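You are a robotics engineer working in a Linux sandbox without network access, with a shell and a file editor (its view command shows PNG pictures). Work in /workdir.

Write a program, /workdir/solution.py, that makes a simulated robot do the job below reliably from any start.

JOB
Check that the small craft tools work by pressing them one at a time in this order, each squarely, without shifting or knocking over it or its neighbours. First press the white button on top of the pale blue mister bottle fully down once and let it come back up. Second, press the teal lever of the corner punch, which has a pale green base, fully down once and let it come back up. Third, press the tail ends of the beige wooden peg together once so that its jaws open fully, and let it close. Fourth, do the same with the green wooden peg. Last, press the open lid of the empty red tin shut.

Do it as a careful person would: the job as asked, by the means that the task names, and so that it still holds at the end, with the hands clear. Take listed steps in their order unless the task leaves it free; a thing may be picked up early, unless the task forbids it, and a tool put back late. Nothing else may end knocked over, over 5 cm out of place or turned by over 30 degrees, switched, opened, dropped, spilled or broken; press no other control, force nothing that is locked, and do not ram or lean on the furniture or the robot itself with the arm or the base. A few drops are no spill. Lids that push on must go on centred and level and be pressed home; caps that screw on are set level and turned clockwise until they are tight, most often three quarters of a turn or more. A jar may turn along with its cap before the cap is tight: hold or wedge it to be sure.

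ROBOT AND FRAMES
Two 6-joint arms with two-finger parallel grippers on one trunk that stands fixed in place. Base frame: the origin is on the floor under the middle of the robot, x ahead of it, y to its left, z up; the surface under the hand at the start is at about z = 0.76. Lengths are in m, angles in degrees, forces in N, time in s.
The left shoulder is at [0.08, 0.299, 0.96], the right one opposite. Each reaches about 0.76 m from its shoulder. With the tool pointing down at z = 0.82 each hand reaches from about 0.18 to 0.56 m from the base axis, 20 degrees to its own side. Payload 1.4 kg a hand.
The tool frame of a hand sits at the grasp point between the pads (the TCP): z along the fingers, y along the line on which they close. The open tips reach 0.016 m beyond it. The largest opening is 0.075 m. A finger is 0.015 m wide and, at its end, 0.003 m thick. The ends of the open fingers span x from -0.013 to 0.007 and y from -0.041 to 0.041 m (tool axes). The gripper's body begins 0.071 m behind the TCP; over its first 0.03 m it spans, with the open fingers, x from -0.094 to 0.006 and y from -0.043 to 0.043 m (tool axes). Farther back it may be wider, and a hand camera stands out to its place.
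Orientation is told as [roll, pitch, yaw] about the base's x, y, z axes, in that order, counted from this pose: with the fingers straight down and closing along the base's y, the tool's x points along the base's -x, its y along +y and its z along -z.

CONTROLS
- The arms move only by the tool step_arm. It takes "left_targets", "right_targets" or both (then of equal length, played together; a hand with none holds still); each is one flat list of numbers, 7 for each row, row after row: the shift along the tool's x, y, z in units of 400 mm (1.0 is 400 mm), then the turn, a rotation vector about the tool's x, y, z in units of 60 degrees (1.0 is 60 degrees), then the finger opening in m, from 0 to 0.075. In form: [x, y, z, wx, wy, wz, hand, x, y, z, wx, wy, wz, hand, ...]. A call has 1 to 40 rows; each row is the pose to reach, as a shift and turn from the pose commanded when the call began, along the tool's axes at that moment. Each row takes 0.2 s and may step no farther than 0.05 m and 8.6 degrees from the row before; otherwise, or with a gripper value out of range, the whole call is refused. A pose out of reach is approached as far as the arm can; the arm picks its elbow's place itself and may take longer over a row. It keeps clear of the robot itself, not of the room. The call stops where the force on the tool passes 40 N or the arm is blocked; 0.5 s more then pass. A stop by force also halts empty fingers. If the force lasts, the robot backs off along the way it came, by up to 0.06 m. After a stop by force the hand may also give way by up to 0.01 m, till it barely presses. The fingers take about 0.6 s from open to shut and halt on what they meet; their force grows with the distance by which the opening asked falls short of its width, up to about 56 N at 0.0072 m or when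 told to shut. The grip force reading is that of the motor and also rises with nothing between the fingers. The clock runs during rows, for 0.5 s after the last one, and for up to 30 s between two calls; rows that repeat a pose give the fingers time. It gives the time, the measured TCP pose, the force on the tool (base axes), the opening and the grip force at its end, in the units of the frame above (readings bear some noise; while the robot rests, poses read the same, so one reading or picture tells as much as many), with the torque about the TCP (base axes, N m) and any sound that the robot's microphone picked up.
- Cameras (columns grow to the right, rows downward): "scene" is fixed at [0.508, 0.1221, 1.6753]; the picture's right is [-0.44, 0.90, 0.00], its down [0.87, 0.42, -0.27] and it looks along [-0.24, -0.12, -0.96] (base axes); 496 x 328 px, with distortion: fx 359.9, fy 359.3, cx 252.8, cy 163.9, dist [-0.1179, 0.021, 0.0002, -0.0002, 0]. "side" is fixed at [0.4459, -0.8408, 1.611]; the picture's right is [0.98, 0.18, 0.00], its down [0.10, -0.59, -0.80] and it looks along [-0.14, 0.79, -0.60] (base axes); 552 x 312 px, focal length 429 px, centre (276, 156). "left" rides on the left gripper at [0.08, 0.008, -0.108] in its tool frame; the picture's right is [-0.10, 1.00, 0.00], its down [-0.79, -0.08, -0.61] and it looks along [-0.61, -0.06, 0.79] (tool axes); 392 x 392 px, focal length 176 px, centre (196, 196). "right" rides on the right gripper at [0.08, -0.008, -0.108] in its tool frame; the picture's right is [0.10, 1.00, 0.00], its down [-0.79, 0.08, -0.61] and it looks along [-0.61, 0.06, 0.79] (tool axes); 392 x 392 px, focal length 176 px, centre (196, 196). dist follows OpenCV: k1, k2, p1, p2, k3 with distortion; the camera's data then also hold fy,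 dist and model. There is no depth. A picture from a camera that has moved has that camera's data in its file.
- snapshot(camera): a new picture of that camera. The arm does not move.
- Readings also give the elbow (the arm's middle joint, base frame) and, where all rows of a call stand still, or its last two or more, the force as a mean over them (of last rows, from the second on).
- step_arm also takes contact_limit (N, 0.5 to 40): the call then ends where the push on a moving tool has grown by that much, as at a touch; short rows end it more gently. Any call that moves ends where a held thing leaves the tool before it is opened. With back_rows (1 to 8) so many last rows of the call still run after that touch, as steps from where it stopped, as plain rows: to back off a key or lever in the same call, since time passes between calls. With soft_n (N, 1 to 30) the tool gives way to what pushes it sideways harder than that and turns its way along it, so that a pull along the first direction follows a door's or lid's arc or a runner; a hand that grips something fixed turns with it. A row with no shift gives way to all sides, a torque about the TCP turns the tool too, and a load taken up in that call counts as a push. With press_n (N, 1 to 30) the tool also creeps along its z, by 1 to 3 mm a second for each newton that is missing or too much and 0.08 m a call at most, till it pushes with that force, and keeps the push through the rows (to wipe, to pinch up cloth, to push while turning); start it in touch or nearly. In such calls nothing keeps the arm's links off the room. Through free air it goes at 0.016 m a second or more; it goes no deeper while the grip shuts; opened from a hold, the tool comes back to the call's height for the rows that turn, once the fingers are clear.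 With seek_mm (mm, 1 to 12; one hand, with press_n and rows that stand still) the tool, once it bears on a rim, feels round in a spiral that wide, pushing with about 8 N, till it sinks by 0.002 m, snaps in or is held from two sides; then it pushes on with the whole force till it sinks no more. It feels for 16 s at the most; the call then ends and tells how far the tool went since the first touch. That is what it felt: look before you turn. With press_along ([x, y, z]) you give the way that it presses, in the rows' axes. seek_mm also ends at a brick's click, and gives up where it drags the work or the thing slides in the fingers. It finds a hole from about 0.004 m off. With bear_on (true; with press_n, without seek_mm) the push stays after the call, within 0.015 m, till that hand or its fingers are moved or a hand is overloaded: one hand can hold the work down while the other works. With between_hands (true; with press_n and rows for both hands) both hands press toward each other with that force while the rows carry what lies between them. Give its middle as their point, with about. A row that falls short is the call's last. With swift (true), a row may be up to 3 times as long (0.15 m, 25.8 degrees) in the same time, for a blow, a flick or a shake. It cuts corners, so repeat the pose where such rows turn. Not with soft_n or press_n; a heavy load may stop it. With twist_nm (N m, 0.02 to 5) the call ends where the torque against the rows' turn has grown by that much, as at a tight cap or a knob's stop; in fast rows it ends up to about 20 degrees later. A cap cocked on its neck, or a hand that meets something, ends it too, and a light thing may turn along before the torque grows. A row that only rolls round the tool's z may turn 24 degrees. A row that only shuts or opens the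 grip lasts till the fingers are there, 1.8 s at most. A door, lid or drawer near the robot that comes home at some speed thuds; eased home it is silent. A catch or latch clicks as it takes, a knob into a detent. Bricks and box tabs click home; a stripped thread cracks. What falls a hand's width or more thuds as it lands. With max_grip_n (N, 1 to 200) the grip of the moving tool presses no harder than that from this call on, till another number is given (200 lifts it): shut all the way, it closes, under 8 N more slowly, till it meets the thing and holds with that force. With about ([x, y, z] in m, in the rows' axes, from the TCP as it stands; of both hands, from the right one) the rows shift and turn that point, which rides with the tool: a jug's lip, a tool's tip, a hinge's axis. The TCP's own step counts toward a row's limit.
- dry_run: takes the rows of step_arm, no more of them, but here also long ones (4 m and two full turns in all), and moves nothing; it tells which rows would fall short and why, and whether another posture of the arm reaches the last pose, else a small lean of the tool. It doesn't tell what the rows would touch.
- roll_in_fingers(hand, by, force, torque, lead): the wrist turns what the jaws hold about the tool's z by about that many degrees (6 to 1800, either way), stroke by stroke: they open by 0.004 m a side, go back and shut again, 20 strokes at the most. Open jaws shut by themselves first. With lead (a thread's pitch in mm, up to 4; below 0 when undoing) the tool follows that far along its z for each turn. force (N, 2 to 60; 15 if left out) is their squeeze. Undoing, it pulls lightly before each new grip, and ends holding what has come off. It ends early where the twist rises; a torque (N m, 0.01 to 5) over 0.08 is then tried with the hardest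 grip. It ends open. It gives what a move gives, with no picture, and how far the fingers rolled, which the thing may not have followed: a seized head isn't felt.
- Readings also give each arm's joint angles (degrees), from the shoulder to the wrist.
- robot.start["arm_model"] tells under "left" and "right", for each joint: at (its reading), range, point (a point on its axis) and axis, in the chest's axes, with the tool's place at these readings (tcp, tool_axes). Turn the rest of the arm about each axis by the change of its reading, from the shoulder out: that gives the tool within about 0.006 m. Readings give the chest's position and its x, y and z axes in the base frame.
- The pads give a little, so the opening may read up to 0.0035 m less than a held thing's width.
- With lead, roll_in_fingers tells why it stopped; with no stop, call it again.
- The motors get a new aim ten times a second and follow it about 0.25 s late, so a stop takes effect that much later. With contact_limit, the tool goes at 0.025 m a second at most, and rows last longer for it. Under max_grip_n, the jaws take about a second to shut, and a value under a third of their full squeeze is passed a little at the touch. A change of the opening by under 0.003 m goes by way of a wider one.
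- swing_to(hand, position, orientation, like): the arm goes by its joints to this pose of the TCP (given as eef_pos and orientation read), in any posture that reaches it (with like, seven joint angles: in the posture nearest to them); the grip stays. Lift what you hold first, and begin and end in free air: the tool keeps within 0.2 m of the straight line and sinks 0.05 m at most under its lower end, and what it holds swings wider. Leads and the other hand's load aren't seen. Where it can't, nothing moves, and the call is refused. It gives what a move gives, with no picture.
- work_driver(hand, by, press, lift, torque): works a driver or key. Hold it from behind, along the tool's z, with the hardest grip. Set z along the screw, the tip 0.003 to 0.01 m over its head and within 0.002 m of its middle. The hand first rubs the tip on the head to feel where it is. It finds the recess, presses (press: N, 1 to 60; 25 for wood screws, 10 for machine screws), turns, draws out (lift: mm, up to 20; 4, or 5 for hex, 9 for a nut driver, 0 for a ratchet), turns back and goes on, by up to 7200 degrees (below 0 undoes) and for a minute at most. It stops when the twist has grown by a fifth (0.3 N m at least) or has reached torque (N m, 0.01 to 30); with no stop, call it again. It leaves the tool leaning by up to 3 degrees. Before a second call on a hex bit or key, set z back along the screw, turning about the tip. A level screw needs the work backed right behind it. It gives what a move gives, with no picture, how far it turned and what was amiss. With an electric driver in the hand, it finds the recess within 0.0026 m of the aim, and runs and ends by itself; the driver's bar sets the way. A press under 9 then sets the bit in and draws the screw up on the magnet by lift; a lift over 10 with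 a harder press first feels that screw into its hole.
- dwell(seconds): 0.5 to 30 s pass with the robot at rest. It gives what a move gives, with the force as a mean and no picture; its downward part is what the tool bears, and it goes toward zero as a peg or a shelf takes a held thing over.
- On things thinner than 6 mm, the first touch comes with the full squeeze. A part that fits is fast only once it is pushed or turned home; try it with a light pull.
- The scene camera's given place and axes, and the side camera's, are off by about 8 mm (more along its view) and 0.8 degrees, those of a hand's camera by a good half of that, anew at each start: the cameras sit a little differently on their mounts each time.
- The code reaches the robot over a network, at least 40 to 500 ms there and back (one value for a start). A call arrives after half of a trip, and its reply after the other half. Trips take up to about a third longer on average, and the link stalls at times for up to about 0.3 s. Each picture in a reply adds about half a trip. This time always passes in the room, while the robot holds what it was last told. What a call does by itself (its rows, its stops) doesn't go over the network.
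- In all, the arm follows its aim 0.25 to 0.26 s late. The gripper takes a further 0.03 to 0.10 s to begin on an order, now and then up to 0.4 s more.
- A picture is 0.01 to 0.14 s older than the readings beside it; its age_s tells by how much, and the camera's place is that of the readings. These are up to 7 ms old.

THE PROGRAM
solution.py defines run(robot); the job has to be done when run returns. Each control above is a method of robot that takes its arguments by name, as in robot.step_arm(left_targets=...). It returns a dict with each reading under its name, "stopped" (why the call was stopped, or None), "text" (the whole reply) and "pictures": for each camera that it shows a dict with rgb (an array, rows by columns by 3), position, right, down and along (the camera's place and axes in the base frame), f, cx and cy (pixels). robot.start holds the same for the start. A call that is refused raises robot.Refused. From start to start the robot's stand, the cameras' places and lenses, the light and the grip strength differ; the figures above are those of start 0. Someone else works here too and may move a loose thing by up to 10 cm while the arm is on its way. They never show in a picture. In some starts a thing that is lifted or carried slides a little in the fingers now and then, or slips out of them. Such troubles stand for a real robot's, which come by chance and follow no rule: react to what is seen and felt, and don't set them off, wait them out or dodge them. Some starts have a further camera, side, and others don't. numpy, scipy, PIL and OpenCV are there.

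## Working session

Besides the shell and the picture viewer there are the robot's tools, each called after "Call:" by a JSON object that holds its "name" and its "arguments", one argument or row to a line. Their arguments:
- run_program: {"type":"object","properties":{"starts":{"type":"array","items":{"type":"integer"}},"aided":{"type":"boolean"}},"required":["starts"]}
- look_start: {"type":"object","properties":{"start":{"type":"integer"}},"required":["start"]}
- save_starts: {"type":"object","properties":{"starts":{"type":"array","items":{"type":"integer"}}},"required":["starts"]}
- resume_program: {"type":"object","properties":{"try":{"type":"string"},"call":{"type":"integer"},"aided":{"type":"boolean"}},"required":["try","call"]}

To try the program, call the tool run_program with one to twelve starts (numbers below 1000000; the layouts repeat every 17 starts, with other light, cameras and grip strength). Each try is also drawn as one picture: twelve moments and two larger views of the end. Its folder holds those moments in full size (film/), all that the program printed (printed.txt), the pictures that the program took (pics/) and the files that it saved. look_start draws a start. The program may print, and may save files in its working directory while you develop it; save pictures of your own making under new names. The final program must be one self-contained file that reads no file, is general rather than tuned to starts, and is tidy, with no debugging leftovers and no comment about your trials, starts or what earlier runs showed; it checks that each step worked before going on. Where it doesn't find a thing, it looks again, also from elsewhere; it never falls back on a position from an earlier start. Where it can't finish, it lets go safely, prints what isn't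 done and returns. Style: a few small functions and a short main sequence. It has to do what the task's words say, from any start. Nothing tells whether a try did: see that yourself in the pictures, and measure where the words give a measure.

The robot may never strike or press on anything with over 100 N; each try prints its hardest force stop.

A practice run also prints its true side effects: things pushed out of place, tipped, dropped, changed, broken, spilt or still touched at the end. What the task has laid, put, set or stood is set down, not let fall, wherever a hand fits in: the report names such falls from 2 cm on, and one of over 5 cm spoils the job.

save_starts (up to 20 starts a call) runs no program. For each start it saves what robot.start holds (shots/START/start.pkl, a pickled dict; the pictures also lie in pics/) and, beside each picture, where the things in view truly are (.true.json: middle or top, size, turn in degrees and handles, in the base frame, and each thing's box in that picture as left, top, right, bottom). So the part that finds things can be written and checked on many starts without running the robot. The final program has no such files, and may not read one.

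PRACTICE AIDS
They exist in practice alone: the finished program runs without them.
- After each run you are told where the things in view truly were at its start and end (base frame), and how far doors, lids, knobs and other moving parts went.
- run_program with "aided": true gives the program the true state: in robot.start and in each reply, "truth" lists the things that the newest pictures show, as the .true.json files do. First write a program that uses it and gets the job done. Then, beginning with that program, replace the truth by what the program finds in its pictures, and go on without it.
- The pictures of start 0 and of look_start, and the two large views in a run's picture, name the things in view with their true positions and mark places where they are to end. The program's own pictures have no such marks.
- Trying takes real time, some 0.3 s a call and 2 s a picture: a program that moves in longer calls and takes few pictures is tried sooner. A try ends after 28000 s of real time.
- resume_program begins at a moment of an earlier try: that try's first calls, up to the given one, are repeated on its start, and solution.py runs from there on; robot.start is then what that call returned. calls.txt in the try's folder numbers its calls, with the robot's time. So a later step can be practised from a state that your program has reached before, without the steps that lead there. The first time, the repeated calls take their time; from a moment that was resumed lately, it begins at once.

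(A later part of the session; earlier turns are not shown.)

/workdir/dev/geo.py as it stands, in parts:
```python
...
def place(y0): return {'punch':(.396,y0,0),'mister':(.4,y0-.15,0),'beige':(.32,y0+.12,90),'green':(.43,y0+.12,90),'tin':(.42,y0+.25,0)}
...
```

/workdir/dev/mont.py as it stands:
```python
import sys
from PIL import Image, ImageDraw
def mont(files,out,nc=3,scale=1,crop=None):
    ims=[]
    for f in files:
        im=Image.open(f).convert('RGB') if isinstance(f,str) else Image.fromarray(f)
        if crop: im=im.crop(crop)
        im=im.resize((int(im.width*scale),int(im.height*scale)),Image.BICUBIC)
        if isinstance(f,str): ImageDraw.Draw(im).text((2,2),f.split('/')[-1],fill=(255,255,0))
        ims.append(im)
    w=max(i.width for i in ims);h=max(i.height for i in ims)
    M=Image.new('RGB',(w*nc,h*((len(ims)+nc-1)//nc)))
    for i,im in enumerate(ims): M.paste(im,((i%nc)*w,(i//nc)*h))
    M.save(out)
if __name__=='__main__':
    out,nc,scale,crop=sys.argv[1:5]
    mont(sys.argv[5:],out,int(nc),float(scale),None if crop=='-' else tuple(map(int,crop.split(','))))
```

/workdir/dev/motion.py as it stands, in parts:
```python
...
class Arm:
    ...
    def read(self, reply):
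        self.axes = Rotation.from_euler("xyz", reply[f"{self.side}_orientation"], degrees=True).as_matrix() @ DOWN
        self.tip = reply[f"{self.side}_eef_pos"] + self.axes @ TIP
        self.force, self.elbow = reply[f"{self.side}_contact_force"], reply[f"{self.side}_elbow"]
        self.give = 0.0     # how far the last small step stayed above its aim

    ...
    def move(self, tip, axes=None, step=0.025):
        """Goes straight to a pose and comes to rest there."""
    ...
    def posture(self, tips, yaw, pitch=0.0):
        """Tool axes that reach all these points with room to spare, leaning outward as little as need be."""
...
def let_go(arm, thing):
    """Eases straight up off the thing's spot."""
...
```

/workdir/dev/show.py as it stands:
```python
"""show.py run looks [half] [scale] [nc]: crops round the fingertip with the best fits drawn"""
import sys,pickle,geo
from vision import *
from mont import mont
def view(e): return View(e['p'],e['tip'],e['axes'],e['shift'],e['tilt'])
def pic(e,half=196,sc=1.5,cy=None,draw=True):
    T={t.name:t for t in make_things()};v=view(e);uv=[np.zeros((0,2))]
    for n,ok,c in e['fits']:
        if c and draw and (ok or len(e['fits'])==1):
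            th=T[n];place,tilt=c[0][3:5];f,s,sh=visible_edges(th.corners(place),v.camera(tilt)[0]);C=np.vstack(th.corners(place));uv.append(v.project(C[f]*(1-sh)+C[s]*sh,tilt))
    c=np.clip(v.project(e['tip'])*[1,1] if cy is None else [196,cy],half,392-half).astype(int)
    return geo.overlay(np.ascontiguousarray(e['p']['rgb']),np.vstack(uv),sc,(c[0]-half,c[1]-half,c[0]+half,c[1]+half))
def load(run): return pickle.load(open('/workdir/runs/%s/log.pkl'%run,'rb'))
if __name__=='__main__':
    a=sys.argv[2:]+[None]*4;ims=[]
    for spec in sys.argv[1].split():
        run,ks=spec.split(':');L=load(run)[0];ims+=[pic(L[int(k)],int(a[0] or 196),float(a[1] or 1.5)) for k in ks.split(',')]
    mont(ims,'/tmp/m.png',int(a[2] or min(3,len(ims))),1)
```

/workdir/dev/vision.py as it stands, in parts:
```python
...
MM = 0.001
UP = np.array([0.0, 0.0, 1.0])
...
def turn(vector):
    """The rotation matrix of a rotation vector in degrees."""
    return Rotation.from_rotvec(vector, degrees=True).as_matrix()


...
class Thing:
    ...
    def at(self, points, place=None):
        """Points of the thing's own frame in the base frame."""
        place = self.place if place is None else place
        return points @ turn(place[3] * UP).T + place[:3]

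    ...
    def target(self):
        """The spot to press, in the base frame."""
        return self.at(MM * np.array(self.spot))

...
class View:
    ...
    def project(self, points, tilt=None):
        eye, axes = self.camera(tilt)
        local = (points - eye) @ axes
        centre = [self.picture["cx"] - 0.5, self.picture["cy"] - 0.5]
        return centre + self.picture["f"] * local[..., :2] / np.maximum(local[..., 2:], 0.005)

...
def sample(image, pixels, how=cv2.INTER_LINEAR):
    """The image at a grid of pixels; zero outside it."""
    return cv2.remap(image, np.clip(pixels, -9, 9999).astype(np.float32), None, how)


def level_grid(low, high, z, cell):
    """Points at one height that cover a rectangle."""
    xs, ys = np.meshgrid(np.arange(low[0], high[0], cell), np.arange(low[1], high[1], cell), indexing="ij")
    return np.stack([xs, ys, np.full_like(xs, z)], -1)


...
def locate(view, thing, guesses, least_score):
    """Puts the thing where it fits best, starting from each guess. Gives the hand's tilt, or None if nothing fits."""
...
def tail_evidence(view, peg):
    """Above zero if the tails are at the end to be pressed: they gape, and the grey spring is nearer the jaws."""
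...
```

View /tmp/m.png

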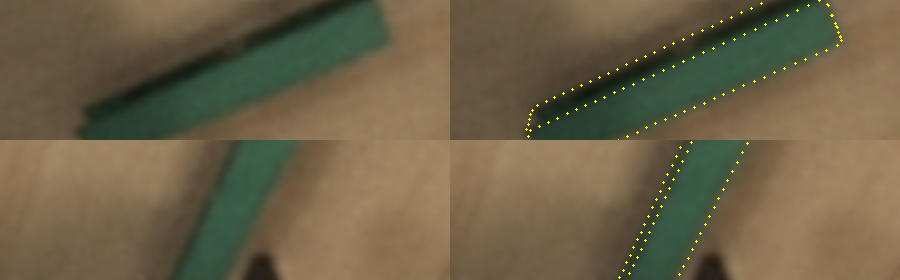

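```bash
cd /workdir/dev; cat build.sh; cat vision.py
```

```text
#!/bin/bash
# build.sh [dev] [extra files]
cd /workdir/dev
if [ "$1" = dev ]; then shift; cat vision.py motion.py harness.py "$@" > ../solution.py; else cat vision.py motion.py > ../solution.py; fi
python -m py_compile ../solution.py && wc -l ../solution.py
"""Presses the mister's button, the punch's lever and the tails of both pegs, then shuts the tin.

Each thing is found by its colours and placed exactly by fitting its edges in a hand camera's
picture. That camera is calibrated on the fingertips, so the aim holds though the arm reads wrong.
"""
from collections import namedtuple
from contextlib import suppress
from dataclasses import dataclass, replace
from functools import cached_property
from itertools import cycle, product

import cv2
import numpy as np
from scipy import ndimage
from scipy.optimize import least_squares
from scipy.spatial import ConvexHull
from scipy.spatial.transform import Rotation

MM = 0.001
UP = np.array([0.0, 0.0, 1.0])
LEVEL = 1 - UP
TABLE = 0.76
HIGH = TABLE + 0.18                     # the fingertips travel at this height, over everything
WORK_AREA = np.array([[0.2, -0.42], [0.57, 0.42]])
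LOOKOUTS = [(0.36, -0.18), (0.36, 0.18), (0.3, -0.02), (0.44, 0.02), (0.44, 0.3), (0.44, -0.3), (0.3, 0.3)]
PARKS = [(0.25, 0.45), (0.22, 0.52), (0.27, 0.38), (0.16, 0.55)]
SHOULDER = np.array([0.08, 0.3, 0.96])  # this and the parks are the left arm's; the right's are mirrored
TIP = MM * np.array([2, 0, 16])         # the end of the shut fingers in the tool frame
DOWN = np.diag([-1.0, 1.0, -1.0])       # the tool's axes with the fingers straight down
LID_HINGE = (43, 0, 27)                 # mm, in the tin's frame


class Trouble(Exception):
    """A step that could not be done."""


# ---------------------------------------------------------------- shapes (given in mm)

def turn(vector):
    """The rotation matrix of a rotation vector in degrees."""
    return Rotation.from_rotvec(vector, degrees=True).as_matrix()


def loft(*sections):
    """Corners of a solid with rectangular sections (z, least x, greatest x, half width)."""
    return MM * np.array([[x, y, z] for z, x0, x1, half in sections for x in (x0, x1) for y in (-half, half)])


def lathe(*rings):
    """Corners of a round solid with sections (z, radius)."""
    angles = np.radians(np.arange(0, 360, 15))
    return MM * np.array([[r * np.cos(a), r * np.sin(a), z] for z, r in rings for a in angles])


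def slab(z0, z1, x0, x1, half, radius):
    """Corners of a box whose upright edges are rounded."""
    centres = loft((0, x0 + radius, x1 - radius, half - radius))
    return (centres[:, None] + lathe((z0, radius), (z1, radius))).reshape(-1, 3)


def hinged(points, pivot, angle):
    """Points turned about a level hinge that runs along y."""
    return (points - MM * np.array(pivot)) @ turn([0, angle, 0]).T + MM * np.array(pivot)


def gap(first, second):
    """How far two convex solids are apart, at the least."""
    return max((np.c_[points, np.ones(len(points))] @ ConvexHull(solid).equations.T).min(0).max()
               for solid, points in ((first, second), (second, first)))


@dataclass(eq=False)
class Thing:
    """A thing on the table. Its place is [x, y, z, yaw, angle of its lid]; None till it is seen."""
    name: str
    solids: list                # convex parts; the last one is the one that moves
    pressed: np.ndarray         # that part when it is fully down
    patches: list               # level patches that tell it: (colour, weight, z, x0, x1, y0, y1)
    spot: tuple                 # where it is pressed
    travel: float               # how far the spot then sinks
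    force: float                # N that hold it fully down
    lid_angle: float = 0.0      # first guess
    play: tuple = (0, 20, 0)    # how freely a fit may change z, yaw and the lid's angle
    tells_tilt: int = 0         # how well its shape tells the hand's tilt, so how freely a fit may change that
    place: np.ndarray = None

    def at(self, points, place=None):
        """Points of the thing's own frame in the base frame."""
        place = self.place if place is None else place
        return points @ turn(place[3] * UP).T + place[:3]

    def corners(self, place):
        """The corners of each of its solids in the base frame."""
        return [self.at(solid, place) for solid in self.solids[:-1] + [hinged(self.solids[-1], LID_HINGE, place[4])]]

    def target(self):
        """The spot to press, in the base frame."""
        return self.at(MM * np.array(self.spot))

    def facing(self, near=0.0):
        """The hand's best yaw for it: a peg is told by its flank, so the hand stands across it."""
        return near + (self.place[3] - near) % 180 - 90 if self.is_peg else 0.0

    def lookout(self):
        """Where the fingertips stand at travelling height, and with what yaw, for the camera to see it well."""
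        return self.place[:2] - 0.3 * (HIGH - self.target()[2]) * turn(self.facing() * UP)[:2, 0], self.facing()

    @property
    def is_peg(self):
        return self.name.endswith("peg")


def make_things():
    """The five things, in the order of the job."""
    button = lathe((127, 7.8), (139, 7.8))
    lever = slab(37, 42, -26, 41, 14.5, 3)
    lid = slab(22, 29, -41, 41, 56, 9.5)
    mister = Thing("mister",
                   [lathe((0, 20), (92.5, 20), (100, 16), (104, 11.5)), lathe((104, 11.5), (119, 11.5)), button],
                   pressed=button - 6 * MM * UP,
                   patches=[("cool", 0.3, z, -r, r, -r, r) for z, r in ((5, 14), (50, 14), (95, 14), (135, 5))]
                   + [("cool", -0.5, z, -45, 45, -45, 45) for z in (5, 70)],
                   spot=(0, 0, 139), travel=6, force=14, play=(0, 0, 0), tells_tilt=2)
    punch = Thing("punch", [loft((0, -46, 46, 40), (5, -46, 46, 40)), lever],
                  pressed=hinged(lever, (37, 0, 38), -11),
                  patches=[("teal", 0.8, 42, -24, 39, -13, 13), ("teal", -0.8, 42, -45, 60, -35, 35),
                           ("cool", 1, 5, -44, 44, -38, 38), ("cool", -1, 5, -65, 65, -60, 60)],
                  spot=(-16, 0, 43), travel=10, force=14, tells_tilt=2)
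    beige = Thing("beige peg", [loft((0, -30, 30, 4.5), (10, -30, 30, 4.5))],
                  pressed=loft((0, -30, 30, 4.5), (2.5, -30, 30, 4.5), (15, 28, 29, 4.5)),
                  patches=[("shade", 1, 5, -28, 28, -6, -3), ("shade", -1, 10, -28, 28, -2, 4),
                           ("shade", -0.5, 5, 36, 56, -7, -2), ("shade", -0.5, 5, -56, -36, -7, -2)],
                  spot=(-23, 0, 10), travel=5.5, force=11, play=(0.003, 20, 0))
    green = replace(beige, name="green peg",
                    patches=[("green", 1.3, 5, -29, 29, -4, 4), ("green", -1.3, 5, -45, 45, -20, 20)])
    tin = Thing("tin", [slab(0, 26, -40, 40, 55, 9.5), lid], pressed=lid,
                patches=[("red", 1.5, 20, -40, 40, -55, 55), ("red", -1.5, 20, -65, 40, -75, 75),
                         ("red", 0.8, 85, 48, 54, -55, 55), ("red", -0.5, 85, 48, 54, -75, 75)],
                spot=(-25, 0, 29), travel=0, force=10, lid_angle=100, play=(0, 20, 5), tells_tilt=1)
    return [mister, punch, beige, green, tin]


SHUT_TIN_PATCHES = [("red", 2, 29, -40, 40, -55, 55), ("red", -2, 29, -70, 70, -85, 85)]

# The shut hand in its tool frame: fingertips, fingers, body and camera.
HAND = [loft((16, -2, 6, 2), (-10, -17, 6, 6.5)), loft((-10, -17, 6, 6.5), (-42, -45, 6, 25), (-65, -80, 6, 30)),
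        loft((-65, -94, 6, 45), (-170, -94, 6, 50)), loft((-90, 55, 105, 30), (-150, 55, 105, 30))]


# ---------------------------------------------------------------- seeing

class View:
    """A hand camera's picture. The hand truly stands tilted, about its fingertips, from how it is read."""

    def __init__(self, picture, tip, axes, camera_shift, tilt):
        self.picture, self.tip, self.tilt = picture, tip, tilt
        self.eye = picture["position"] + axes @ camera_shift
        self.axes = np.array([picture[axis] for axis in ("right", "down", "along")]).T
        self.rgb = cv2.GaussianBlur(np.asarray(picture["rgb"], np.float32), (0, 0), 0.6)
        self.clear = self.outside([tip + (solid - TIP) @ axes.T for solid in HAND[:3]], (0, 0))

    def camera(self, tilt=None):
        lean = turn([*(self.tilt if tilt is None else tilt), 0])
        return self.tip + lean @ (self.eye - self.tip), lean @ self.axes

    def project(self, points, tilt=None):
        eye, axes = self.camera(tilt)
        local = (points - eye) @ axes
        centre = [self.picture["cx"] - 0.5, self.picture["cy"] - 0.5]
        return centre + self.picture["f"] * local[..., :2] / np.maximum(local[..., 2:], 0.005)

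    def outside(self, solids, tilt):
        """A mask of the pixels that these solids leave free."""
        free = np.ones(self.rgb.shape[:2], np.float32)
        for solid in solids:
            cv2.fillConvexPoly(free, cv2.convexHull(self.project(solid, tilt).round().astype(np.int32)), 0)
        return cv2.erode(free, np.ones((7, 7)))

    @cached_property
    def colours(self):
        """How well each pixel matches each colour (0 to 1), judged against the table's own colour."""
        def ramp(value, start, full):
            return np.clip((value - start) / (full - start), 0, 1)

        table = self.project(level_grid(*WORK_AREA, TABLE, 0.01))[:-7]
        wood = np.median(sample(self.rgb, table)[sample(self.clear, table) > 0.9], axis=0)
        r, g, b = np.log((self.rgb + 8) / (wood + 8)).transpose(2, 0, 1)
        wooden = cv2.erode(((r - g < 0.35) & (g - r < 0.14) & (b - r < 0.25)).astype(np.float32), np.ones((5, 5)))
        groove = cv2.morphologyEx(cv2.GaussianBlur((r + g) / 2, (0, 0), 0.6), cv2.MORPH_BLACKHAT, np.ones((15, 15)))
        maps = {"red": ramp(r - g, 0.15, 0.35) * ramp(b - g, -0.05, 0.1),
                "teal": ramp(g - r, 0.35, 0.5) * ramp(b - g, 0.15, 0.3),
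                "green": ramp(g - r, 0.2, 0.4) * ramp((g - r) - (b - g), 0.1, 0.25) * ramp(b - g, 0.35, 0.2),
                "cool": ramp(b - r, 0.15, 0.35) * ramp(g, -1.3, -0.9),
                "shade": ramp(groove, 0.06, 0.35) * wooden}
        return {colour: image * self.clear for colour, image in maps.items()}


def sample(image, pixels, how=cv2.INTER_LINEAR):
    """The image at a grid of pixels; zero outside it."""
    return cv2.remap(image, np.clip(pixels, -9, 9999).astype(np.float32), None, how)


def level_grid(low, high, z, cell):
    """Points at one height that cover a rectangle."""
    xs, ys = np.meshgrid(np.arange(low[0], high[0], cell), np.arange(low[1], high[1], cell), indexing="ij")
    return np.stack([xs, ys, np.full_like(xs, z)], -1)


def patch_kernel(patch, yaw, cell, radius):
    """A filter that gives the weighted mean over a patch of a thing with this yaw."""
    _, weight, _, x0, x1, y0, y1 = patch
    local = level_grid([-radius] * 2, [radius + cell / 2] * 2, 0, cell) @ turn(yaw * UP) / MM
    depth = np.minimum(local[..., :2] - [x0, y0], [x1, y1] - local[..., :2])
    inside = np.clip(0.5 + depth * MM / cell, 0, 1).prod(-1)
    return (weight * inside / inside.sum()).astype(np.float32)


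def colour_matches(view, thing, area, yaws, count=5, cell=0.002, margin=0.096):
    """The places within an area where the thing's colours match best."""
    grid = level_grid(area[0] - margin, area[1] + margin, TABLE, cell)
    layers = [sample(view.colours[patch[0]], view.project(grid + patch[2] * MM * UP)) for patch in thing.patches]
    inner = (slice(round(margin / cell), -round(margin / cell)),) * 2
    scores = np.array([sum(cv2.filter2D(layer, -1, patch_kernel(patch, yaw, cell, margin))
                           for layer, patch in zip(layers, thing.patches))[inner] for yaw in yaws])
    peaks = ndimage.maximum_filter(scores, (5, 9, 9), mode=("wrap", "nearest", "nearest"))
    best = sorted(zip(*np.nonzero((scores == peaks) & (scores > 0.2))), key=lambda index: -scores[index])[:count]
    return [np.r_[grid[inner][i, j], yaws[k], thing.lid_angle] for k, i, j in best]


def colour_score(view, thing, place, tilt):
    """How well the thing's colours match at one place."""
    score = 0.0
    for colour, weight, z, x0, x1, y0, y1 in thing.patches:
        points = thing.at(MM * level_grid((x0 + 0.5, y0 + 0.5), (x1, y1), z, 1), place)
        score += weight * sample(view.colours[colour], view.project(points, tilt)).mean()
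    return score


def is_hidden(points, eye, planes):
    """Whether a convex solid stands between each point and the eye."""
    start = points @ planes[:, :3].T + planes[:, 3] + 0.2 * MM
    slope = (eye - points) @ planes[:, :3].T + 1e-12
    return np.where(slope < 0, -start / slope, 0).max(1).clip(0) < np.where(slope > 0, -start / slope, 1).min(1)


def visible_edges(solids, eye, spacing=0.002):
    """Points on the outlines and creases that the eye sees: two corner numbers and a share for each."""
    hulls, corners = [ConvexHull(solid) for solid in solids], np.vstack(solids)
    edges, offset = [], 0
    for hull in hulls:
        facing = hull.equations @ np.r_[eye, 1] > 0
        for face in np.flatnonzero(facing):
            for k, other in enumerate(hull.neighbors[face]):
                if not facing[other] or (face < other and hull.equations[face, :3] @ hull.equations[other, :3] < 0.6):
                    edges.append(offset + np.delete(hull.simplices[face], k))
        offset += len(hull.points)
    counts = [max(1, round(np.linalg.norm(corners[i] - corners[j]) / spacing)) for i, j in edges]
    first, second = np.repeat(edges, counts, axis=0).T
    share = np.concatenate([(np.arange(n) + 0.5) / n for n in counts])[:, None]
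    points = corners[first] * (1 - share) + corners[second] * share
    seen = ~np.any([is_hidden(points, eye, hull.equations) for hull in hulls], axis=0)
    return first[seen], second[seen], share[seen]


def nearest_edges(view, pixels, normals, reach):
    """How far along its normal each pixel has an edge in the picture, and how plain that is (0 to 1)."""
    steps = np.arange(-reach - 0.5, reach + 0.6, 0.25)
    line = np.sqrt(np.abs(sample(view.rgb, pixels[:, None] + steps[:, None] * normals[:, None], cv2.INTER_CUBIC)))
    contrast, steps = np.linalg.norm(line[:, 4:] - line[:, :-4], axis=2), steps[2:-2]
    contrast *= contrast == ndimage.maximum_filter1d(contrast, 5, mode="constant", cval=np.inf)
    best = (np.minimum(contrast, 1.5) * np.exp(-1.4 * (steps / reach) ** 2)).argmax(1)
    return steps[best], np.clip((contrast[np.arange(len(best)), best] - 0.15) / 0.45, 0, 1)


# The shares of all edges and of the moving part's edges that were found, the thing's place, the hand's tilt.
Fit = namedtuple("Fit", "found found_moving place tilt")


def fit_edges(view, thing, place):
    """Moves the thing, and tilts the camera, till the thing's edges lie on the picture's."""
    state, prior = np.r_[place, view.tilt], np.r_[place[:2], TABLE, place[3:], view.tilt]
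    play = np.array([0.05, 0.05, *thing.play, thing.tells_tilt, thing.tells_tilt]) + 1e-5

    def pixels_at(state, further=0.0):
        corners = np.vstack(thing.corners(state[:5]))
        return view.project(corners[first] + (corners[second] - corners[first]) * (share + further), state[5:])

    def misses(state):
        return ((pixels_at(state) - pixels) * normals).sum(1) - offsets

    def residuals(change):
        return np.r_[0.7 * weights * misses(prior + change * play), change]

    for reach in (4, 3, 2, 1.5) if thing.is_peg else (8, 6, 4, 3, 2, 1.5):
        edges = first, second, share = visible_edges(thing.corners(state[:5]), view.camera(state[5:])[0])
        clear = sample(view.clear, pixels_at(state)[None])[0] > 0.9
        if clear.mean() < 0.5:
            return Fit(0.0, 0.0, state[:5], state[5:])
        first, second, share = (part[clear] for part in edges)
        pixels = pixels_at(state)
        normals = (pixels_at(state, 0.01) - pixels) @ [[0, 1], [-1, 0]]
        normals /= np.linalg.norm(normals, axis=1, keepdims=True) + 1e-12
        offsets, plain = nearest_edges(view, pixels, normals, reach)
        for _ in range(2):
            weights = plain / np.sqrt(1 + (3 * misses(state) / reach) ** 2)
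            state = prior + play * least_squares(residuals, (state - prior) / play, method="lm", xtol=0.01).x
    found = plain * (np.abs(misses(state)) < 1)
    moving = first >= sum(map(len, thing.solids[:-1]))
    return Fit(found.mean(), found[moving].sum() / max(1, moving.sum()), state[:5], state[5:])


def locate(view, thing, guesses, least_score):
    """Puts the thing where it fits best, starting from each guess. Gives the hand's tilt, or None if nothing fits."""
    fits = [fit_edges(view, thing, guess) for guess in guesses]
    scores = [fit.found * colour_score(view, thing, fit.place, fit.tilt) for fit in fits]
    if max(scores, default=0) < least_score:
        return None
    best = fits[np.argmax(scores)]
    thing.place = best.place
    return best.tilt


def tail_evidence(view, peg):
    """Above zero if the tails are at the end to be pressed: they gape, and the grey spring is nearer the jaws."""
    facing = np.sign((view.eye - peg.target()) @ turn(peg.place[3] * UP)[:, 1])
    side = level_grid((-30, 4), (31, 8), 4.5 * facing, 1.0)[..., [0, 2, 1]]
    pale = np.log(sample(view.rgb, view.project(peg.at(MM * side))).mean(1) + 8) @ [-1, 0, 2]
    surplus = np.sign(peg.spot[0]) * (pale - pale[::-1])[30:]
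    return surplus[25:29].mean() - surplus[2:7].mean()


def pressed_evidence(view, thing):
    """How much better the thing's moving part fits the picture down than up; zero if the thing is not there."""
    guesses = [np.r_[thing.at(np.array([0, aside * MM, 0])), thing.place[3:]] for aside in (0, -2.5, 2.5)]
    down, up = (max((fit_edges(view, shape, guess) for guess in guesses), key=lambda fit: fit.found)
                for shape in (replace(thing, solids=thing.solids[:-1] + [thing.pressed]), thing))
    return down.found_moving - up.found_moving if max(down.found, up.found) > 0.45 else 0.0


def fingertip_pixel(view, expected, half=24, zoom=8):
    """The end of the dark finger that reaches up to about this pixel."""
    window = level_grid([-half] * 2, [half] * 2, 0, 1 / zoom)[..., 1::-1] + expected
    light = sample(view.rgb[..., 0], window, cv2.INTER_CUBIC)
    parts, _ = ndimage.label(light < np.mean(np.percentile(light, [2, 70])))
    rows, columns = np.nonzero(parts == np.bincount(parts[-1], parts[-1] > 0).argmax())
    return window[rows.min(), round(columns[rows < rows.min() + 1.5 * zoom].mean())]


def measure_camera_shift(view, axes):
    """How far the camera sits from its supposed place (tool axes), by the open fingertips; None if they are unclear."""
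    ends = view.tip + MM * np.array([[4, -39.5, 0], [4, 39.5, 0]]) @ axes.T
    seen = np.array([fingertip_pixel(view, pixel) for pixel in view.project(ends)])
    found = least_squares(lambda shift: (view.project(ends - axes @ shift) - seen).ravel(), np.zeros(3))
    return found.x if np.abs(found.fun).max() < 1 and np.abs(found.x).max() < 0.02 else None
```

```bash
cd /workdir/dev; cat motion.py; cat harness.py; cat t10.py
```

```text
# ---------------------------------------------------------------- moving

class Arm:
    """One arm, led by the end of its shut fingers."""

    def __init__(self, robot, side):
        self.robot, self.side = robot, side
        self.mirror = np.array([1, 1 if side == "left" else -1, 1])
        self.opening, self.camera_shift, self.tilts = 0.075, np.zeros(3), []
        self.read(robot.start)
        self.told_tip, self.told_axes = self.tip, self.axes

    @property
    def tilt(self):
        return np.median(self.tilts or [(0, 0)], axis=0)

    @property
    def yaw(self):
        return np.degrees(np.arctan2(-self.told_axes[0, 1], self.told_axes[1, 1]))

    def read(self, reply):
        self.axes = Rotation.from_euler("xyz", reply[f"{self.side}_orientation"], degrees=True).as_matrix() @ DOWN
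        self.tip = reply[f"{self.side}_eef_pos"] + self.axes @ TIP
        self.force, self.elbow = reply[f"{self.side}_contact_force"], reply[f"{self.side}_elbow"]
        self.give = 0.0     # how far the last small step stayed above its aim

    def look(self):
        picture = self.robot.snapshot(camera=self.side)["pictures"][self.side]
        return View(picture, self.tip, self.axes, self.camera_shift, self.tilt)

    def outward(self, point):
        """The level way from the shoulder to a point."""
        return np.r_[point[:2], 0] - SHOULDER * self.mirror * LEVEL

    def row(self, tip, axes):
        """The shift and turn from the pose last told to this one, in the units of step_arm."""
        shift = (tip - self.told_tip - (axes - self.told_axes) @ TIP) @ self.told_axes
        return np.r_[shift / 0.4, Rotation.from_matrix(self.told_axes.T @ axes).as_rotvec(degrees=True) / 60]

    def targets(self, rows):
        return {f"{self.side}_targets": [float(value) for row in rows for value in (*row, self.opening)]}

    def move(self, tip, axes=None, step=0.025):
        """Goes straight to a pose and comes to rest there."""
        axes = self.told_axes if axes is None else axes
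        row = self.row(tip, axes)
        count = min(38, 1 + int(max(np.linalg.norm(row[:3]) * 0.4 / step, np.linalg.norm(row[3:]) * 60 / 7)))
        reply = self.robot.step_arm(**self.targets(row * min(k / count, 1) for k in range(1, count + 3)))
        self.read(reply)
        self.told_tip, self.told_axes = tip, axes
        if reply["stopped"] or "out of reach" in reply["text"]:
            self.told_tip, self.told_axes = self.tip, self.axes
            raise Trouble(f"the {self.side} arm stopped: {reply['stopped'] or 'out of reach'}")

    def is_at(self, tip, within):
        return np.abs((tip - self.tip) * [1, 1, 0.3]).max() < within

    def settle(self, tip):
        """Brings the fingertips to a point, making up for the joints' friction."""
        for _ in range(8):
            if not self.is_at(tip, MM):
                self.move(self.told_tip + 0.8 * (tip - self.tip))

    def inch(self, over, rise):
        """A small step up or down over a point. Soft joints give outward as they give upward: that is made up for."""
        levers = self.tip - [SHOULDER * self.mirror, self.elbow]
        splay = -levers[:, 2] @ levers / (levers[:, :2] ** 2).sum()
        expected = self.tip[2] + rise
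        self.move(self.told_tip + rise * UP + (0.6 * (over - self.tip) - 0.8 * self.give * splay) * LEVEL)
        self.give = self.tip[2] - expected

    def posture(self, tips, yaw, pitch=0.0):
        """Tool axes that reach all these points with room to spare, leaning outward as little as need be."""
        away = self.outward(tips[0]) / np.linalg.norm(self.outward(tips[0]))
        wanted = turn(yaw * UP) @ turn([0, pitch, 0]) @ DOWN
        for lean in range(0, 45, 3):
            axes = turn([*-self.tilt, 0]) @ turn(lean * np.cross(away, UP)) @ wanted
            reply = self.robot.dry_run(**self.targets(self.row(tip + 0.012 * away, axes) for tip in tips))
            if "every row is in reach" in reply["text"]:
                return axes
        raise Trouble(f"the {self.side} arm does not reach")

    def go_over(self, point, yaw=0.0):
        """Goes to travelling height over a point, with the camera looking down on it."""
        tip = np.r_[point[:2], HIGH]
        self.move(tip, self.posture([tip], yaw, pitch=-10))

    def rise(self):
        if self.told_tip[2] < HIGH - 0.005:
            self.go_over(self.told_tip, self.yaw)

    def park(self, point=PARKS[0]):
        tip = np.r_[point, HIGH] * self.mirror
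        if not np.allclose(tip, self.told_tip):
            self.rise()
            self.move(tip, DOWN, step=0.04)


def calibrate(arm):
    """Finds how the hand's camera truly sits; from then on the fingers are kept shut."""
    for point in PARKS:
        arm.park(point)
        shift = measure_camera_shift(arm.look(), arm.axes)
        if shift is not None:
            arm.camera_shift, arm.opening = shift, 0.0
            return
    raise Trouble(f"the {arm.side} camera does not show the fingertips")


def take_arm(arms, point):
    """The arm nearest to a point; the other one makes way."""
    near, far = sorted(arms, key=lambda arm: np.linalg.norm(arm.outward(point)))
    far.park()
    near.rise()
    return near


def survey(arm, things):
    """Looks over the table, notes where the things are and how the hand is tilted. Gives those that it saw.

    The beige peg has the table's colour and is told by its shaded flank, so it comes last, with the others masked.
    """
    view, seen = arm.look(), []
    for thing in sorted(things, key=lambda thing: thing.name == "beige peg"):
        area = WORK_AREA if thing.place is None else np.clip(thing.place[:2] + [[-0.14], [0.14]], *WORK_AREA)
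        guesses = colour_matches(view, thing, area, [0] if thing.name == "mister" else range(-180, 180, 10))
        tilt = locate(view, thing, guesses, least_score=0.45)
        if tilt is not None:
            seen.append(thing)
            view.colours["shade"] *= view.outside(thing.corners(thing.place), tilt)
            arm.tilts += [tilt] * thing.tells_tilt
            view.tilt = arm.tilt
    return seen


def find(arms, thing, things):
    """Looks from one place after another till an arm is close over the thing and sees it. Gives that arm."""
    lookouts = cycle(LOOKOUTS)
    for _ in range(2 * len(LOOKOUTS)):
        expected = thing.place
        point, yaw = (next(lookouts), 0.0) if expected is None else thing.lookout()
        arm = take_arm(arms, point if expected is None else expected)
        arm.go_over(point, yaw)
        if thing not in survey(arm, things):
            thing.place = None
        elif expected is not None and np.linalg.norm((thing.place - expected)[:2]) < 0.04:
            return arm
    raise Trouble(f"the {thing.name} was not found")


def look_closely(arm, thing):
    """Places the thing anew, close to where it was. Gives the view, or None if it is not there."""
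    view = arm.look()
    guesses = colour_matches(view, thing, thing.place[:2] + [[-0.02], [0.02]], [thing.place[3]], count=2)
    return None if locate(view, thing, guesses + [thing.place], least_score=0.3) is None else view


def roomy_posture(arm, thing, things, spot):
    """The yaw and the tool axes for pressing on a spot that keep the hand clear of the other things."""
    others = [solid for other in things if other is not thing and other.place is not None
              for solid in other.corners(other.place)]
    yaws = thing.facing(arm.yaw) + np.array([0, 20, -20, 40, -40, 60, -60, 80, -80])
    for room, yaw in product((0.015, 0.005), yaws):
        with suppress(Trouble):
            axes = arm.posture([spot + 0.03 * UP, spot - 0.04 * UP], yaw)
            hand = [spot - thing.travel * MM * UP + (solid - TIP) @ axes.T for solid in HAND]
            if all(gap(solid, other) > room for solid in hand for other in others):
                return yaw, axes
    raise Trouble(f"the hand cannot get at the {thing.name}")


def line_up(arm, thing, things):
    """Brings the fingertips just over the spot to press. False if the thing is no longer where it was.

    A peg is first looked at from over its middle, to tell its tails from its jaws.
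    """
    spot = thing.at(MM * UP * thing.spot) if thing.is_peg else thing.target()
    yaw, axes = roomy_posture(arm, thing, things, spot)
    arm.go_over(spot, yaw)
    arm.move(spot + 0.022 * UP, axes)
    view = look_closely(arm, thing)
    if not view:
        return False
    if thing.is_peg:
        if tail_evidence(view, thing) < 0:
            thing.spot, thing.pressed = (np.multiply(part, [-1, 1, 1]) for part in (thing.spot, thing.pressed))
        _, axes = roomy_posture(arm, thing, things, thing.target())
        arm.move(thing.target() + 0.022 * UP, axes)
    for _ in range(4):
        arm.settle(thing.target() + 0.012 * UP)
        if not look_closely(arm, thing):
            break
        if arm.is_at(thing.target() + 0.012 * UP, 2 * MM):
            return True
    return False


def approach(arms, thing, things):
    """Finds the thing and lines an arm up over it, anew if it is moved meanwhile. Gives that arm."""
    for _ in range(4):
        arm = find(arms, thing, things)
        if line_up(arm, thing, things):
            return arm
    raise Trouble(f"the fingers could not be lined up with the {thing.name}")


def push_down(arm, thing):
    """Presses straight down on the thing's spot till it stops. Gives how far it sank under load, in mm."""
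    spot, free = thing.target(), []
    heights, forces = [arm.tip[2] / MM], [0]
    while arm.told_tip[2] > spot[2] - 0.07 and arm.tip[2] > spot[2] - (thing.travel + 8) * MM:
        arm.inch(spot, -2.5 * MM)
        if arm.tip[2] > spot[2] + 4 * MM or not free:
            free.append(arm.force[2])
        heights.append(arm.tip[2] / MM)
        forces.append(arm.force[2] - np.median(free))
        if forces[-1] > thing.force + 6 or (forces[-1] > thing.force and np.ptp(heights[-3:]) < 0.7):
            return heights[np.flatnonzero(np.less(forces, 3))[-1]] - heights[-1]
    return 0.0


def let_go(arm, thing):
    """Eases straight up off the thing's spot."""
    spot = thing.target()
    while min(arm.tip[2], arm.told_tip[2]) < spot[2] + 4 * MM and arm.told_tip[2] < spot[2] + 0.02:
        arm.inch(spot, 3 * MM)
    clear = spot + 0.03 * UP
    arm.move(clear, arm.posture([clear], arm.yaw), step=0.005)


def try_tool(arms, thing, things):
    """Presses a button, a lever or a peg's tails once, and checks that it went down and came back."""
    for _ in range(3):
        arm = approach(arms, thing, things)
        sunk = push_down(arm, thing)
        went_down = pressed_evidence(arm.look(), thing) > 0 or sunk > 0.7 * thing.travel
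        let_go(arm, thing)
        if went_down:
            break
    else:
        raise Trouble(f"the {thing.name} does not go down")
    plainly_up = pressed_evidence(arm.look(), thing) < -0.05
    if not plainly_up and pressed_evidence(approach(arms, thing, things).look(), thing) > 0.1:
        raise Trouble(f"the {thing.name} did not spring back")


def tip_lid_over(arm, tin):
    """Goes down behind the lid and pushes it round its hinge. False if the tin is no longer where it was."""
    def behind_lid(angle):
        return tin.at(hinged(MM * (tin.spot + 3 * UP), LID_HINGE, angle))

    arm.go_over(behind_lid(75), tin.place[3])
    if not look_closely(arm, tin):
        return False
    yaw, lid_angle = tin.place[3:]
    path = [behind_lid(angle) for angle in np.linspace(lid_angle + 28, 8, 13)]
    arm.go_over(path[0], yaw)
    axes = arm.posture(path, yaw, pitch=-5)
    for point in path:
        arm.move(point, axes, step=0.008)
    arm.move(path[-1], arm.posture([path[-1], path[-1] - 0.04 * UP], yaw))
    return True


def shut_tin(arms, tin, things):
    """Tips the lid over, presses it home and checks that it stays shut."""
    for _ in range(3):
        arm = find(arms, tin, things)
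        if not tip_lid_over(arm, tin):
            continue
        shut = replace(tin, patches=SHUT_TIN_PATCHES, lid_angle=0, place=np.r_[tin.place[:4], 0])
        push_down(arm, shut)
        let_go(arm, shut)
        arm.move(shut.at(np.array([-0.04, 0, 0.1])))
        if look_closely(arm, shut) and shut.place[4] < 5:
            return
    raise Trouble("the lid did not shut")


def clear_hands(arms):
    """Lifts both hands off whatever they touch and parks them beside the work."""
    for arm in arms:
        try:
            arm.park()
        except (Trouble, arm.robot.Refused) as trouble:
            print(f"The {arm.side} hand is not parked: {trouble}.")


def run(robot):
    arms = [Arm(robot, "right"), Arm(robot, "left")]
    things = make_things()
    to_do = list(things)
    try:
        for arm in arms:
            calibrate(arm)
        for thing in things:
            (shut_tin if thing.name == "tin" else try_tool)(arms, thing, things)
            to_do.remove(thing)
    except (Trouble, robot.Refused) as trouble:
        print(f"Stopped: {trouble}. Not done: {', '.join(thing.name for thing in to_do)}.")
    finally:
        clear_hands(arms)


# ================================================================ practice harness
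import pickle as _pk, time as _time
_LOG=[];_STEPS=[]
_fit=fit_edges;_cs=colour_score;_locate=locate;_press=push_down;_pe=pressed_evidence;_tail=tail_evidence;_run=run;_move=Arm.move;_look=Arm.look;_mcs=measure_camera_shift
_F=[];_C=[];_OUT=open('trace.txt','w')
def _say(*a): print(*a,file=_OUT,flush=True)
def fit_edges(*a,**k):
    r=_fit(*a,**k);_F.append(r);return r
def colour_score(*a):
    r=_cs(*a);_C.append(r);return r
def locate(view,thing,guesses,*a,**k):
    _F.clear();_C.clear();r=_locate(view,thing,guesses,*a,**k)
    c=sorted([(f.found*c,f.found,c,f.place.copy(),f.tilt.copy()) for f,c in zip(_F,_C)],key=lambda e:-e[0])
    _LOG[-1]['fits'].append((thing.name,r is not None,c))
    _say('   ',thing.name,'OK' if r is not None else 'no',' | '.join('%.2f=%.2f*%.2f @%.4f %.4f %.4f y%.0f a%.0f t%.1f %.1f'%(*e[:3],*e[3],*e[4]) for e in c[:3]))
    return r
def _look2(self):
    v=_look(self);import sys
    _LOG.append(dict(side=self.side,p=v.picture,tip=self.tip,axes=self.axes,shift=self.camera_shift,tilt=self.tilt,fits=[],by=sys._getframe(1).f_code.co_name+'<'+sys._getframe(2).f_code.co_name))
    _say('look',len(_LOG)-1,_LOG[-1]['by'],self.side,self.tip.round(4),'ori',Rotation.from_matrix(self.axes@DOWN).as_euler('xyz',degrees=True).round(1),'tilt',self.tilt.round(1));return v
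Arm.look=_look2
def _move2(self,*a,**k):
    try: _move(self,*a,**k)
    finally: _STEPS.append((len(_LOG),self.side,self.told_tip,self.tip,self.force))
Arm.move=_move2
def measure_camera_shift(*a):
    r=_mcs(*a);_say('   shift',r if r is None else (r*1000).round(1));return r
def tail_evidence(v,p):
    r=_tail(v,p);_say('TAIL',p.name,'%.2f yaw %.0f'%(r,p.place[3]));return r
def push_down(arm,thing,*a,**k):
    n=len(_STEPS);s=thing.target();r=_press(arm,thing,*a,**k)
    _say('PRESS',thing.name,r,'|',' '.join('%.1f/%.0f'%((e[3][2]-s[2])*1000,e[4][2]) for e in _STEPS[n:]))
    _say('   xy',' '.join('%.0f,%.0f'%tuple((e[3]-s)[:2]*1000) for e in _STEPS[n:]));return r
def pressed_evidence(v,t):
    r=_pe(v,t);_say('EVID',t.name,'%.2f'%r);return r
def run(robot):
    t=_time.process_time()
    try: _run(robot)
    finally:
        _pk.dump((_LOG,_STEPS),open('log.pkl','wb'));_say('END cpu %.0f looks %d moves %d'%(_time.process_time()-t,len(_LOG),len(_STEPS)))
from show import *
def tail2(view, peg):
    facing = np.sign((view.eye - peg.target()) @ turn(peg.place[3] * UP)[:, 1])
    flank = level_grid((-41, 3), (42, 7), 4.5 * facing, 1.0)[..., [0, 2, 1]] * [-np.sign(peg.spot[0]), 1, 1]
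    pale = np.log(sample(view.rgb, view.project(peg.at(MM * flank))).mean(1) + 8) @ [-1, 0, 2]
    model = np.interp(np.arange(-35, 36), [-32, -18, 1, 4, 7, 29, 31], [1, 0, 0, 0.8, 0, 0, 1.2])
    def match(line): return max(np.corrcoef(line[k:k + len(model)], model)[0, 1] for k in range(13))
    return match(pale) - match(pale[::-1])
P=pickle.load(open('/tmp/pegs.pkl','rb'));T={t.name:t for t in make_things()};R=[]
for run,e in P:
    n,ok,c=e['fits'][0];th=T[n];pl=c[0][3];pl=pl.copy() if len(pl)==5 else np.r_[pl[:2],.76,pl[2],0];v=view(e);th.place=pl
    locate(v,th,[np.r_[th.at(np.array([a*MM,0,0])),pl[3:]] for a in (0,-4,4)],0);th.place[3]%=180;p=th.place.copy();o=[]
    for d in ((0,0),(4.5,0),(-4.5,0),(0,1),(0,-1)):
        th.place=np.r_[th.at(MM*np.array([*d,0.]),p),p[3:]];o.append((tail_evidence(v,th),tail2(v,th)))
    R.append((run,n,np.array(o),p[2],fit_edges(v,th,p).found))
for n in ('beige peg','green peg'):
    r=[x for x in R if x[1]==n];a=np.array([x[2] for x in r])
    for j,t in enumerate(('old','new')): print(n,t,'min',a[:,:,j].min(0).round(2),'mean',a[:,:,j].mean(0).round(2),'sd',a[:,0,j].std().round(2))
    print('  worst',[(x[0],x[2][0].round(2).tolist(),round(x[3],4),round(float(x[4]),2)) for x in sorted(r,key=lambda x:x[2][0,1])[:2]])
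```

```bash
cd /workdir/dev; cat t8.py; python t8.py 2>&1 | head -60; cat summ.py; ls ../runs | tail
```

```text
from show import *
import glob
D=[];P=[]
for f in sorted(glob.glob('../runs/01[1-7]_*')+glob.glob('../runs/02[1-9]_*')):
    run=f.split('/')[2]
    try: L,S=load(run)
    except Exception: continue
    for k,e in enumerate(L):
        if e['by'].startswith('try_tool') and len(L[k-1]['fits'])==1 and k+1<len(L):
            n=L[k-1]['fits'][0][0];p=L[k-1]['tip']-.012*UP;st=[s for s in S if s[0]==k][-1:]+[s for s in S if s[0]==k+1][:-1]
            told=np.array([s[2]-p for s in st])/MM;tip=np.array([s[3]-st[0][3] for s in st])/MM
            lin=told[0,:2]*np.clip((told[:,2:]+3)/(told[0,2]+3),0,1);j=np.linalg.norm(tip[:,:2],axis=1).argmax()
            D.append((n,tip[j,:2],(told[:,:2]-lin)[j]))
        if e['by']=='look_closely<line_up' and 'peg' in e['fits'][0][0] and L[k-1]['by'].startswith('survey'):
            P.append((run[9:],e))
pickle.dump(P,open('/tmp/pegs.pkl','wb'));print(len(P))
for n in ('mister','punch','beige peg','green peg'):
    a=np.array([d[1] for d in D if d[0]==n]);b=np.array([d[2] for d in D if d[0]==n]);m=np.linalg.norm(a,axis=1);al=(a*b).sum(1)/m
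    print(n,'tip moved med %.1f max %.1f'%(np.median(m),m.max()),'surplus command along it',np.percentile(al,[10,50,90]).round(1))
65
mister tip moved med 2.6 max 342.2 surplus command along it [1.4 3.2 5.7]
punch tip moved med 3.5 max 6.7 surplus command along it [2.  3.2 7.3]
beige peg tip moved med 5.1 max 6.7 surplus command along it [2.8 4.1 5.4]
green peg tip moved med 4.1 max 7.1 surplus command along it [2.  3.7 5.4]
import sys,glob,re
for f in sorted(glob.glob('/workdir/runs/%s_*/trace.txt'%sys.argv[1])):
    L=open(f).read().split('\n');s=f.split('/')[3][9:]+': '
    for i,l in enumerate(L):
        if l.startswith('TAIL'): s+='T%s '%l.split()[3]
        if l.startswith('EVID'): s+='E%s '%l.split()[-1]
        if l.startswith('PRESS'): h,t=l.split('|');s+='|%s %.0f %s '%(h[6:9],float(h.split()[-1]),t.split()[-1])
        if l.startswith('END'): s+=' '.join(L[i-1].split()[2:8:5])+' looks '+l.split()[4]
        if l.strip()=='shift None': s+='CAL! '
    print(s.replace('0.','.') if 0 else s)
020_start307
021_start321
022_start4401
022_start4402
022_start4403
022_start4404
022_start4405
022_start4406
022_start4407
022_start4408
```

```bash
cd /workdir/dev; python - <<'EOF'
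import re
v=open('vision.py').read()
old=v[v.index('def tail_evidence'):v.index('def pressed_evidence')]
new='''def tail_evidence(view, peg):
    """Above zero if the tails are at the end to be pressed.

    From tails to jaws a peg's flank is pale where the tails gape, at the grey spring, and past the jaws' end.
    """
    def match(line):
        return cv2.matchTemplate(np.float32([line]), np.float32([expected]), cv2.TM_CCOEFF_NORMED).max()

    facing = np.sign((view.eye - peg.target()) @ turn(peg.place[3] * UP)[:, 1])
    flank = level_grid((-41, 3), (42, 7), 4.5 * facing, 1.0)[..., [0, 2, 1]] * [-np.sign(peg.spot[0]), 1, 1]
    pale = np.log(sample(view.rgb, view.project(peg.at(MM * flank))).mean(1) + 8) @ [-1, 0, 2]
    expected = np.interp(np.arange(-35, 36), [-32, -18, 1, 4, 7, 29, 31], [1, 0, 0, 0.8, 0, 0, 1.2])
    return match(pale) - match(pale[::-1])


'''
v=v.replace(old,new);open('vision.py','w').write(v)
m=open('motion.py').read()
m=m.replace('''    return None if locate(view, thing, guesses + [thing.place], least_score=0.3) is None else view
''','''    guesses += [np.r_[thing.at(np.array([along * MM, 0, 0])), thing.place[3:]] for along in (0, -4, 4)]
    return None if locate(view, thing, guesses, least_score=0.3) is None else view
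''')
old=m[m.index('def let_go'):m.index('def try_tool')]
new='''def let_go(arm, thing):
    """Takes the load off the thing's spot slowly, then goes straight up."""
    clear = thing.target() + 0.03 * UP
    for height in (-3, 6):
        arm.move(thing.target() + height * MM * UP, step=0.002)
    arm.move(clear, arm.posture([clear], arm.yaw), step=0.005)


'''
m=m.replace(old,new)
open('motion.py','w').write(m)
EOF
sed -i 's/^def tail2.*/def tail2(view, peg):/' t10.py; ./build.sh dev; head -20 show.py; python t10.py
```

```text
706 ../solution.py
"""show.py run looks [half] [scale] [nc]: crops round the fingertip with the best fits drawn"""
import sys,pickle,geo
from vision import *
from mont import mont
def view(e): return View(e['p'],e['tip'],e['axes'],e['shift'],e['tilt'])
def pic(e,half=196,sc=1.5,cy=None,draw=True):
    T={t.name:t for t in make_things()};v=view(e);uv=[np.zeros((0,2))]
    for n,ok,c in e['fits']:
        if c and draw and (ok or len(e['fits'])==1):
            th=T[n];place,tilt=c[0][3:5];f,s,sh=visible_edges(th.corners(place),v.camera(tilt)[0]);C=np.vstack(th.corners(place));uv.append(v.project(C[f]*(1-sh)+C[s]*sh,tilt))
    c=np.clip(v.project(e['tip'])*[1,1] if cy is None else [196,cy],half,392-half).astype(int)
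    return geo.overlay(np.ascontiguousarray(e['p']['rgb']),np.vstack(uv),sc,(c[0]-half,c[1]-half,c[0]+half,c[1]+half))
def load(run): return pickle.load(open('/workdir/runs/%s/log.pkl'%run,'rb'))
if __name__=='__main__':
    a=sys.argv[2:]+[None]*4;ims=[]
    for spec in sys.argv[1].split():
        run,ks=spec.split(':');L=load(run)[0];ims+=[pic(L[int(k)],int(a[0] or 196),float(a[1] or 1.5)) for k in ks.split(',')]
    mont(ims,'/tmp/m.png',int(a[2] or min(3,len(ims))),1)
beige peg old min [0.12 0.12 0.13 0.09 0.09] mean [0.17 0.17 0.21 0.15 0.17] sd 0.03
beige peg new min [0.12 0.12 0.13 0.09 0.09] mean [0.17 0.17 0.21 0.15 0.17] sd 0.03
  worst [('201', [0.12, 0.12], np.float64(0.7592), 0.89), ('321', [0.12, 0.12], np.float64(0.7597), 0.92)]
green peg old min [ 0.06  0.06  0.07  0.03 -0.01] mean [0.2  0.19 0.24 0.15 0.19] sd 0.04
green peg new min [ 0.06  0.06  0.07  0.03 -0.01] mean [0.2  0.19 0.24 0.15 0.19] sd 0.04
  worst [('200', [0.06, 0.06], np.float64(0.7588), 0.98), ('107', [0.14, 0.14], np.float64(0.7584), 0.99)]
```

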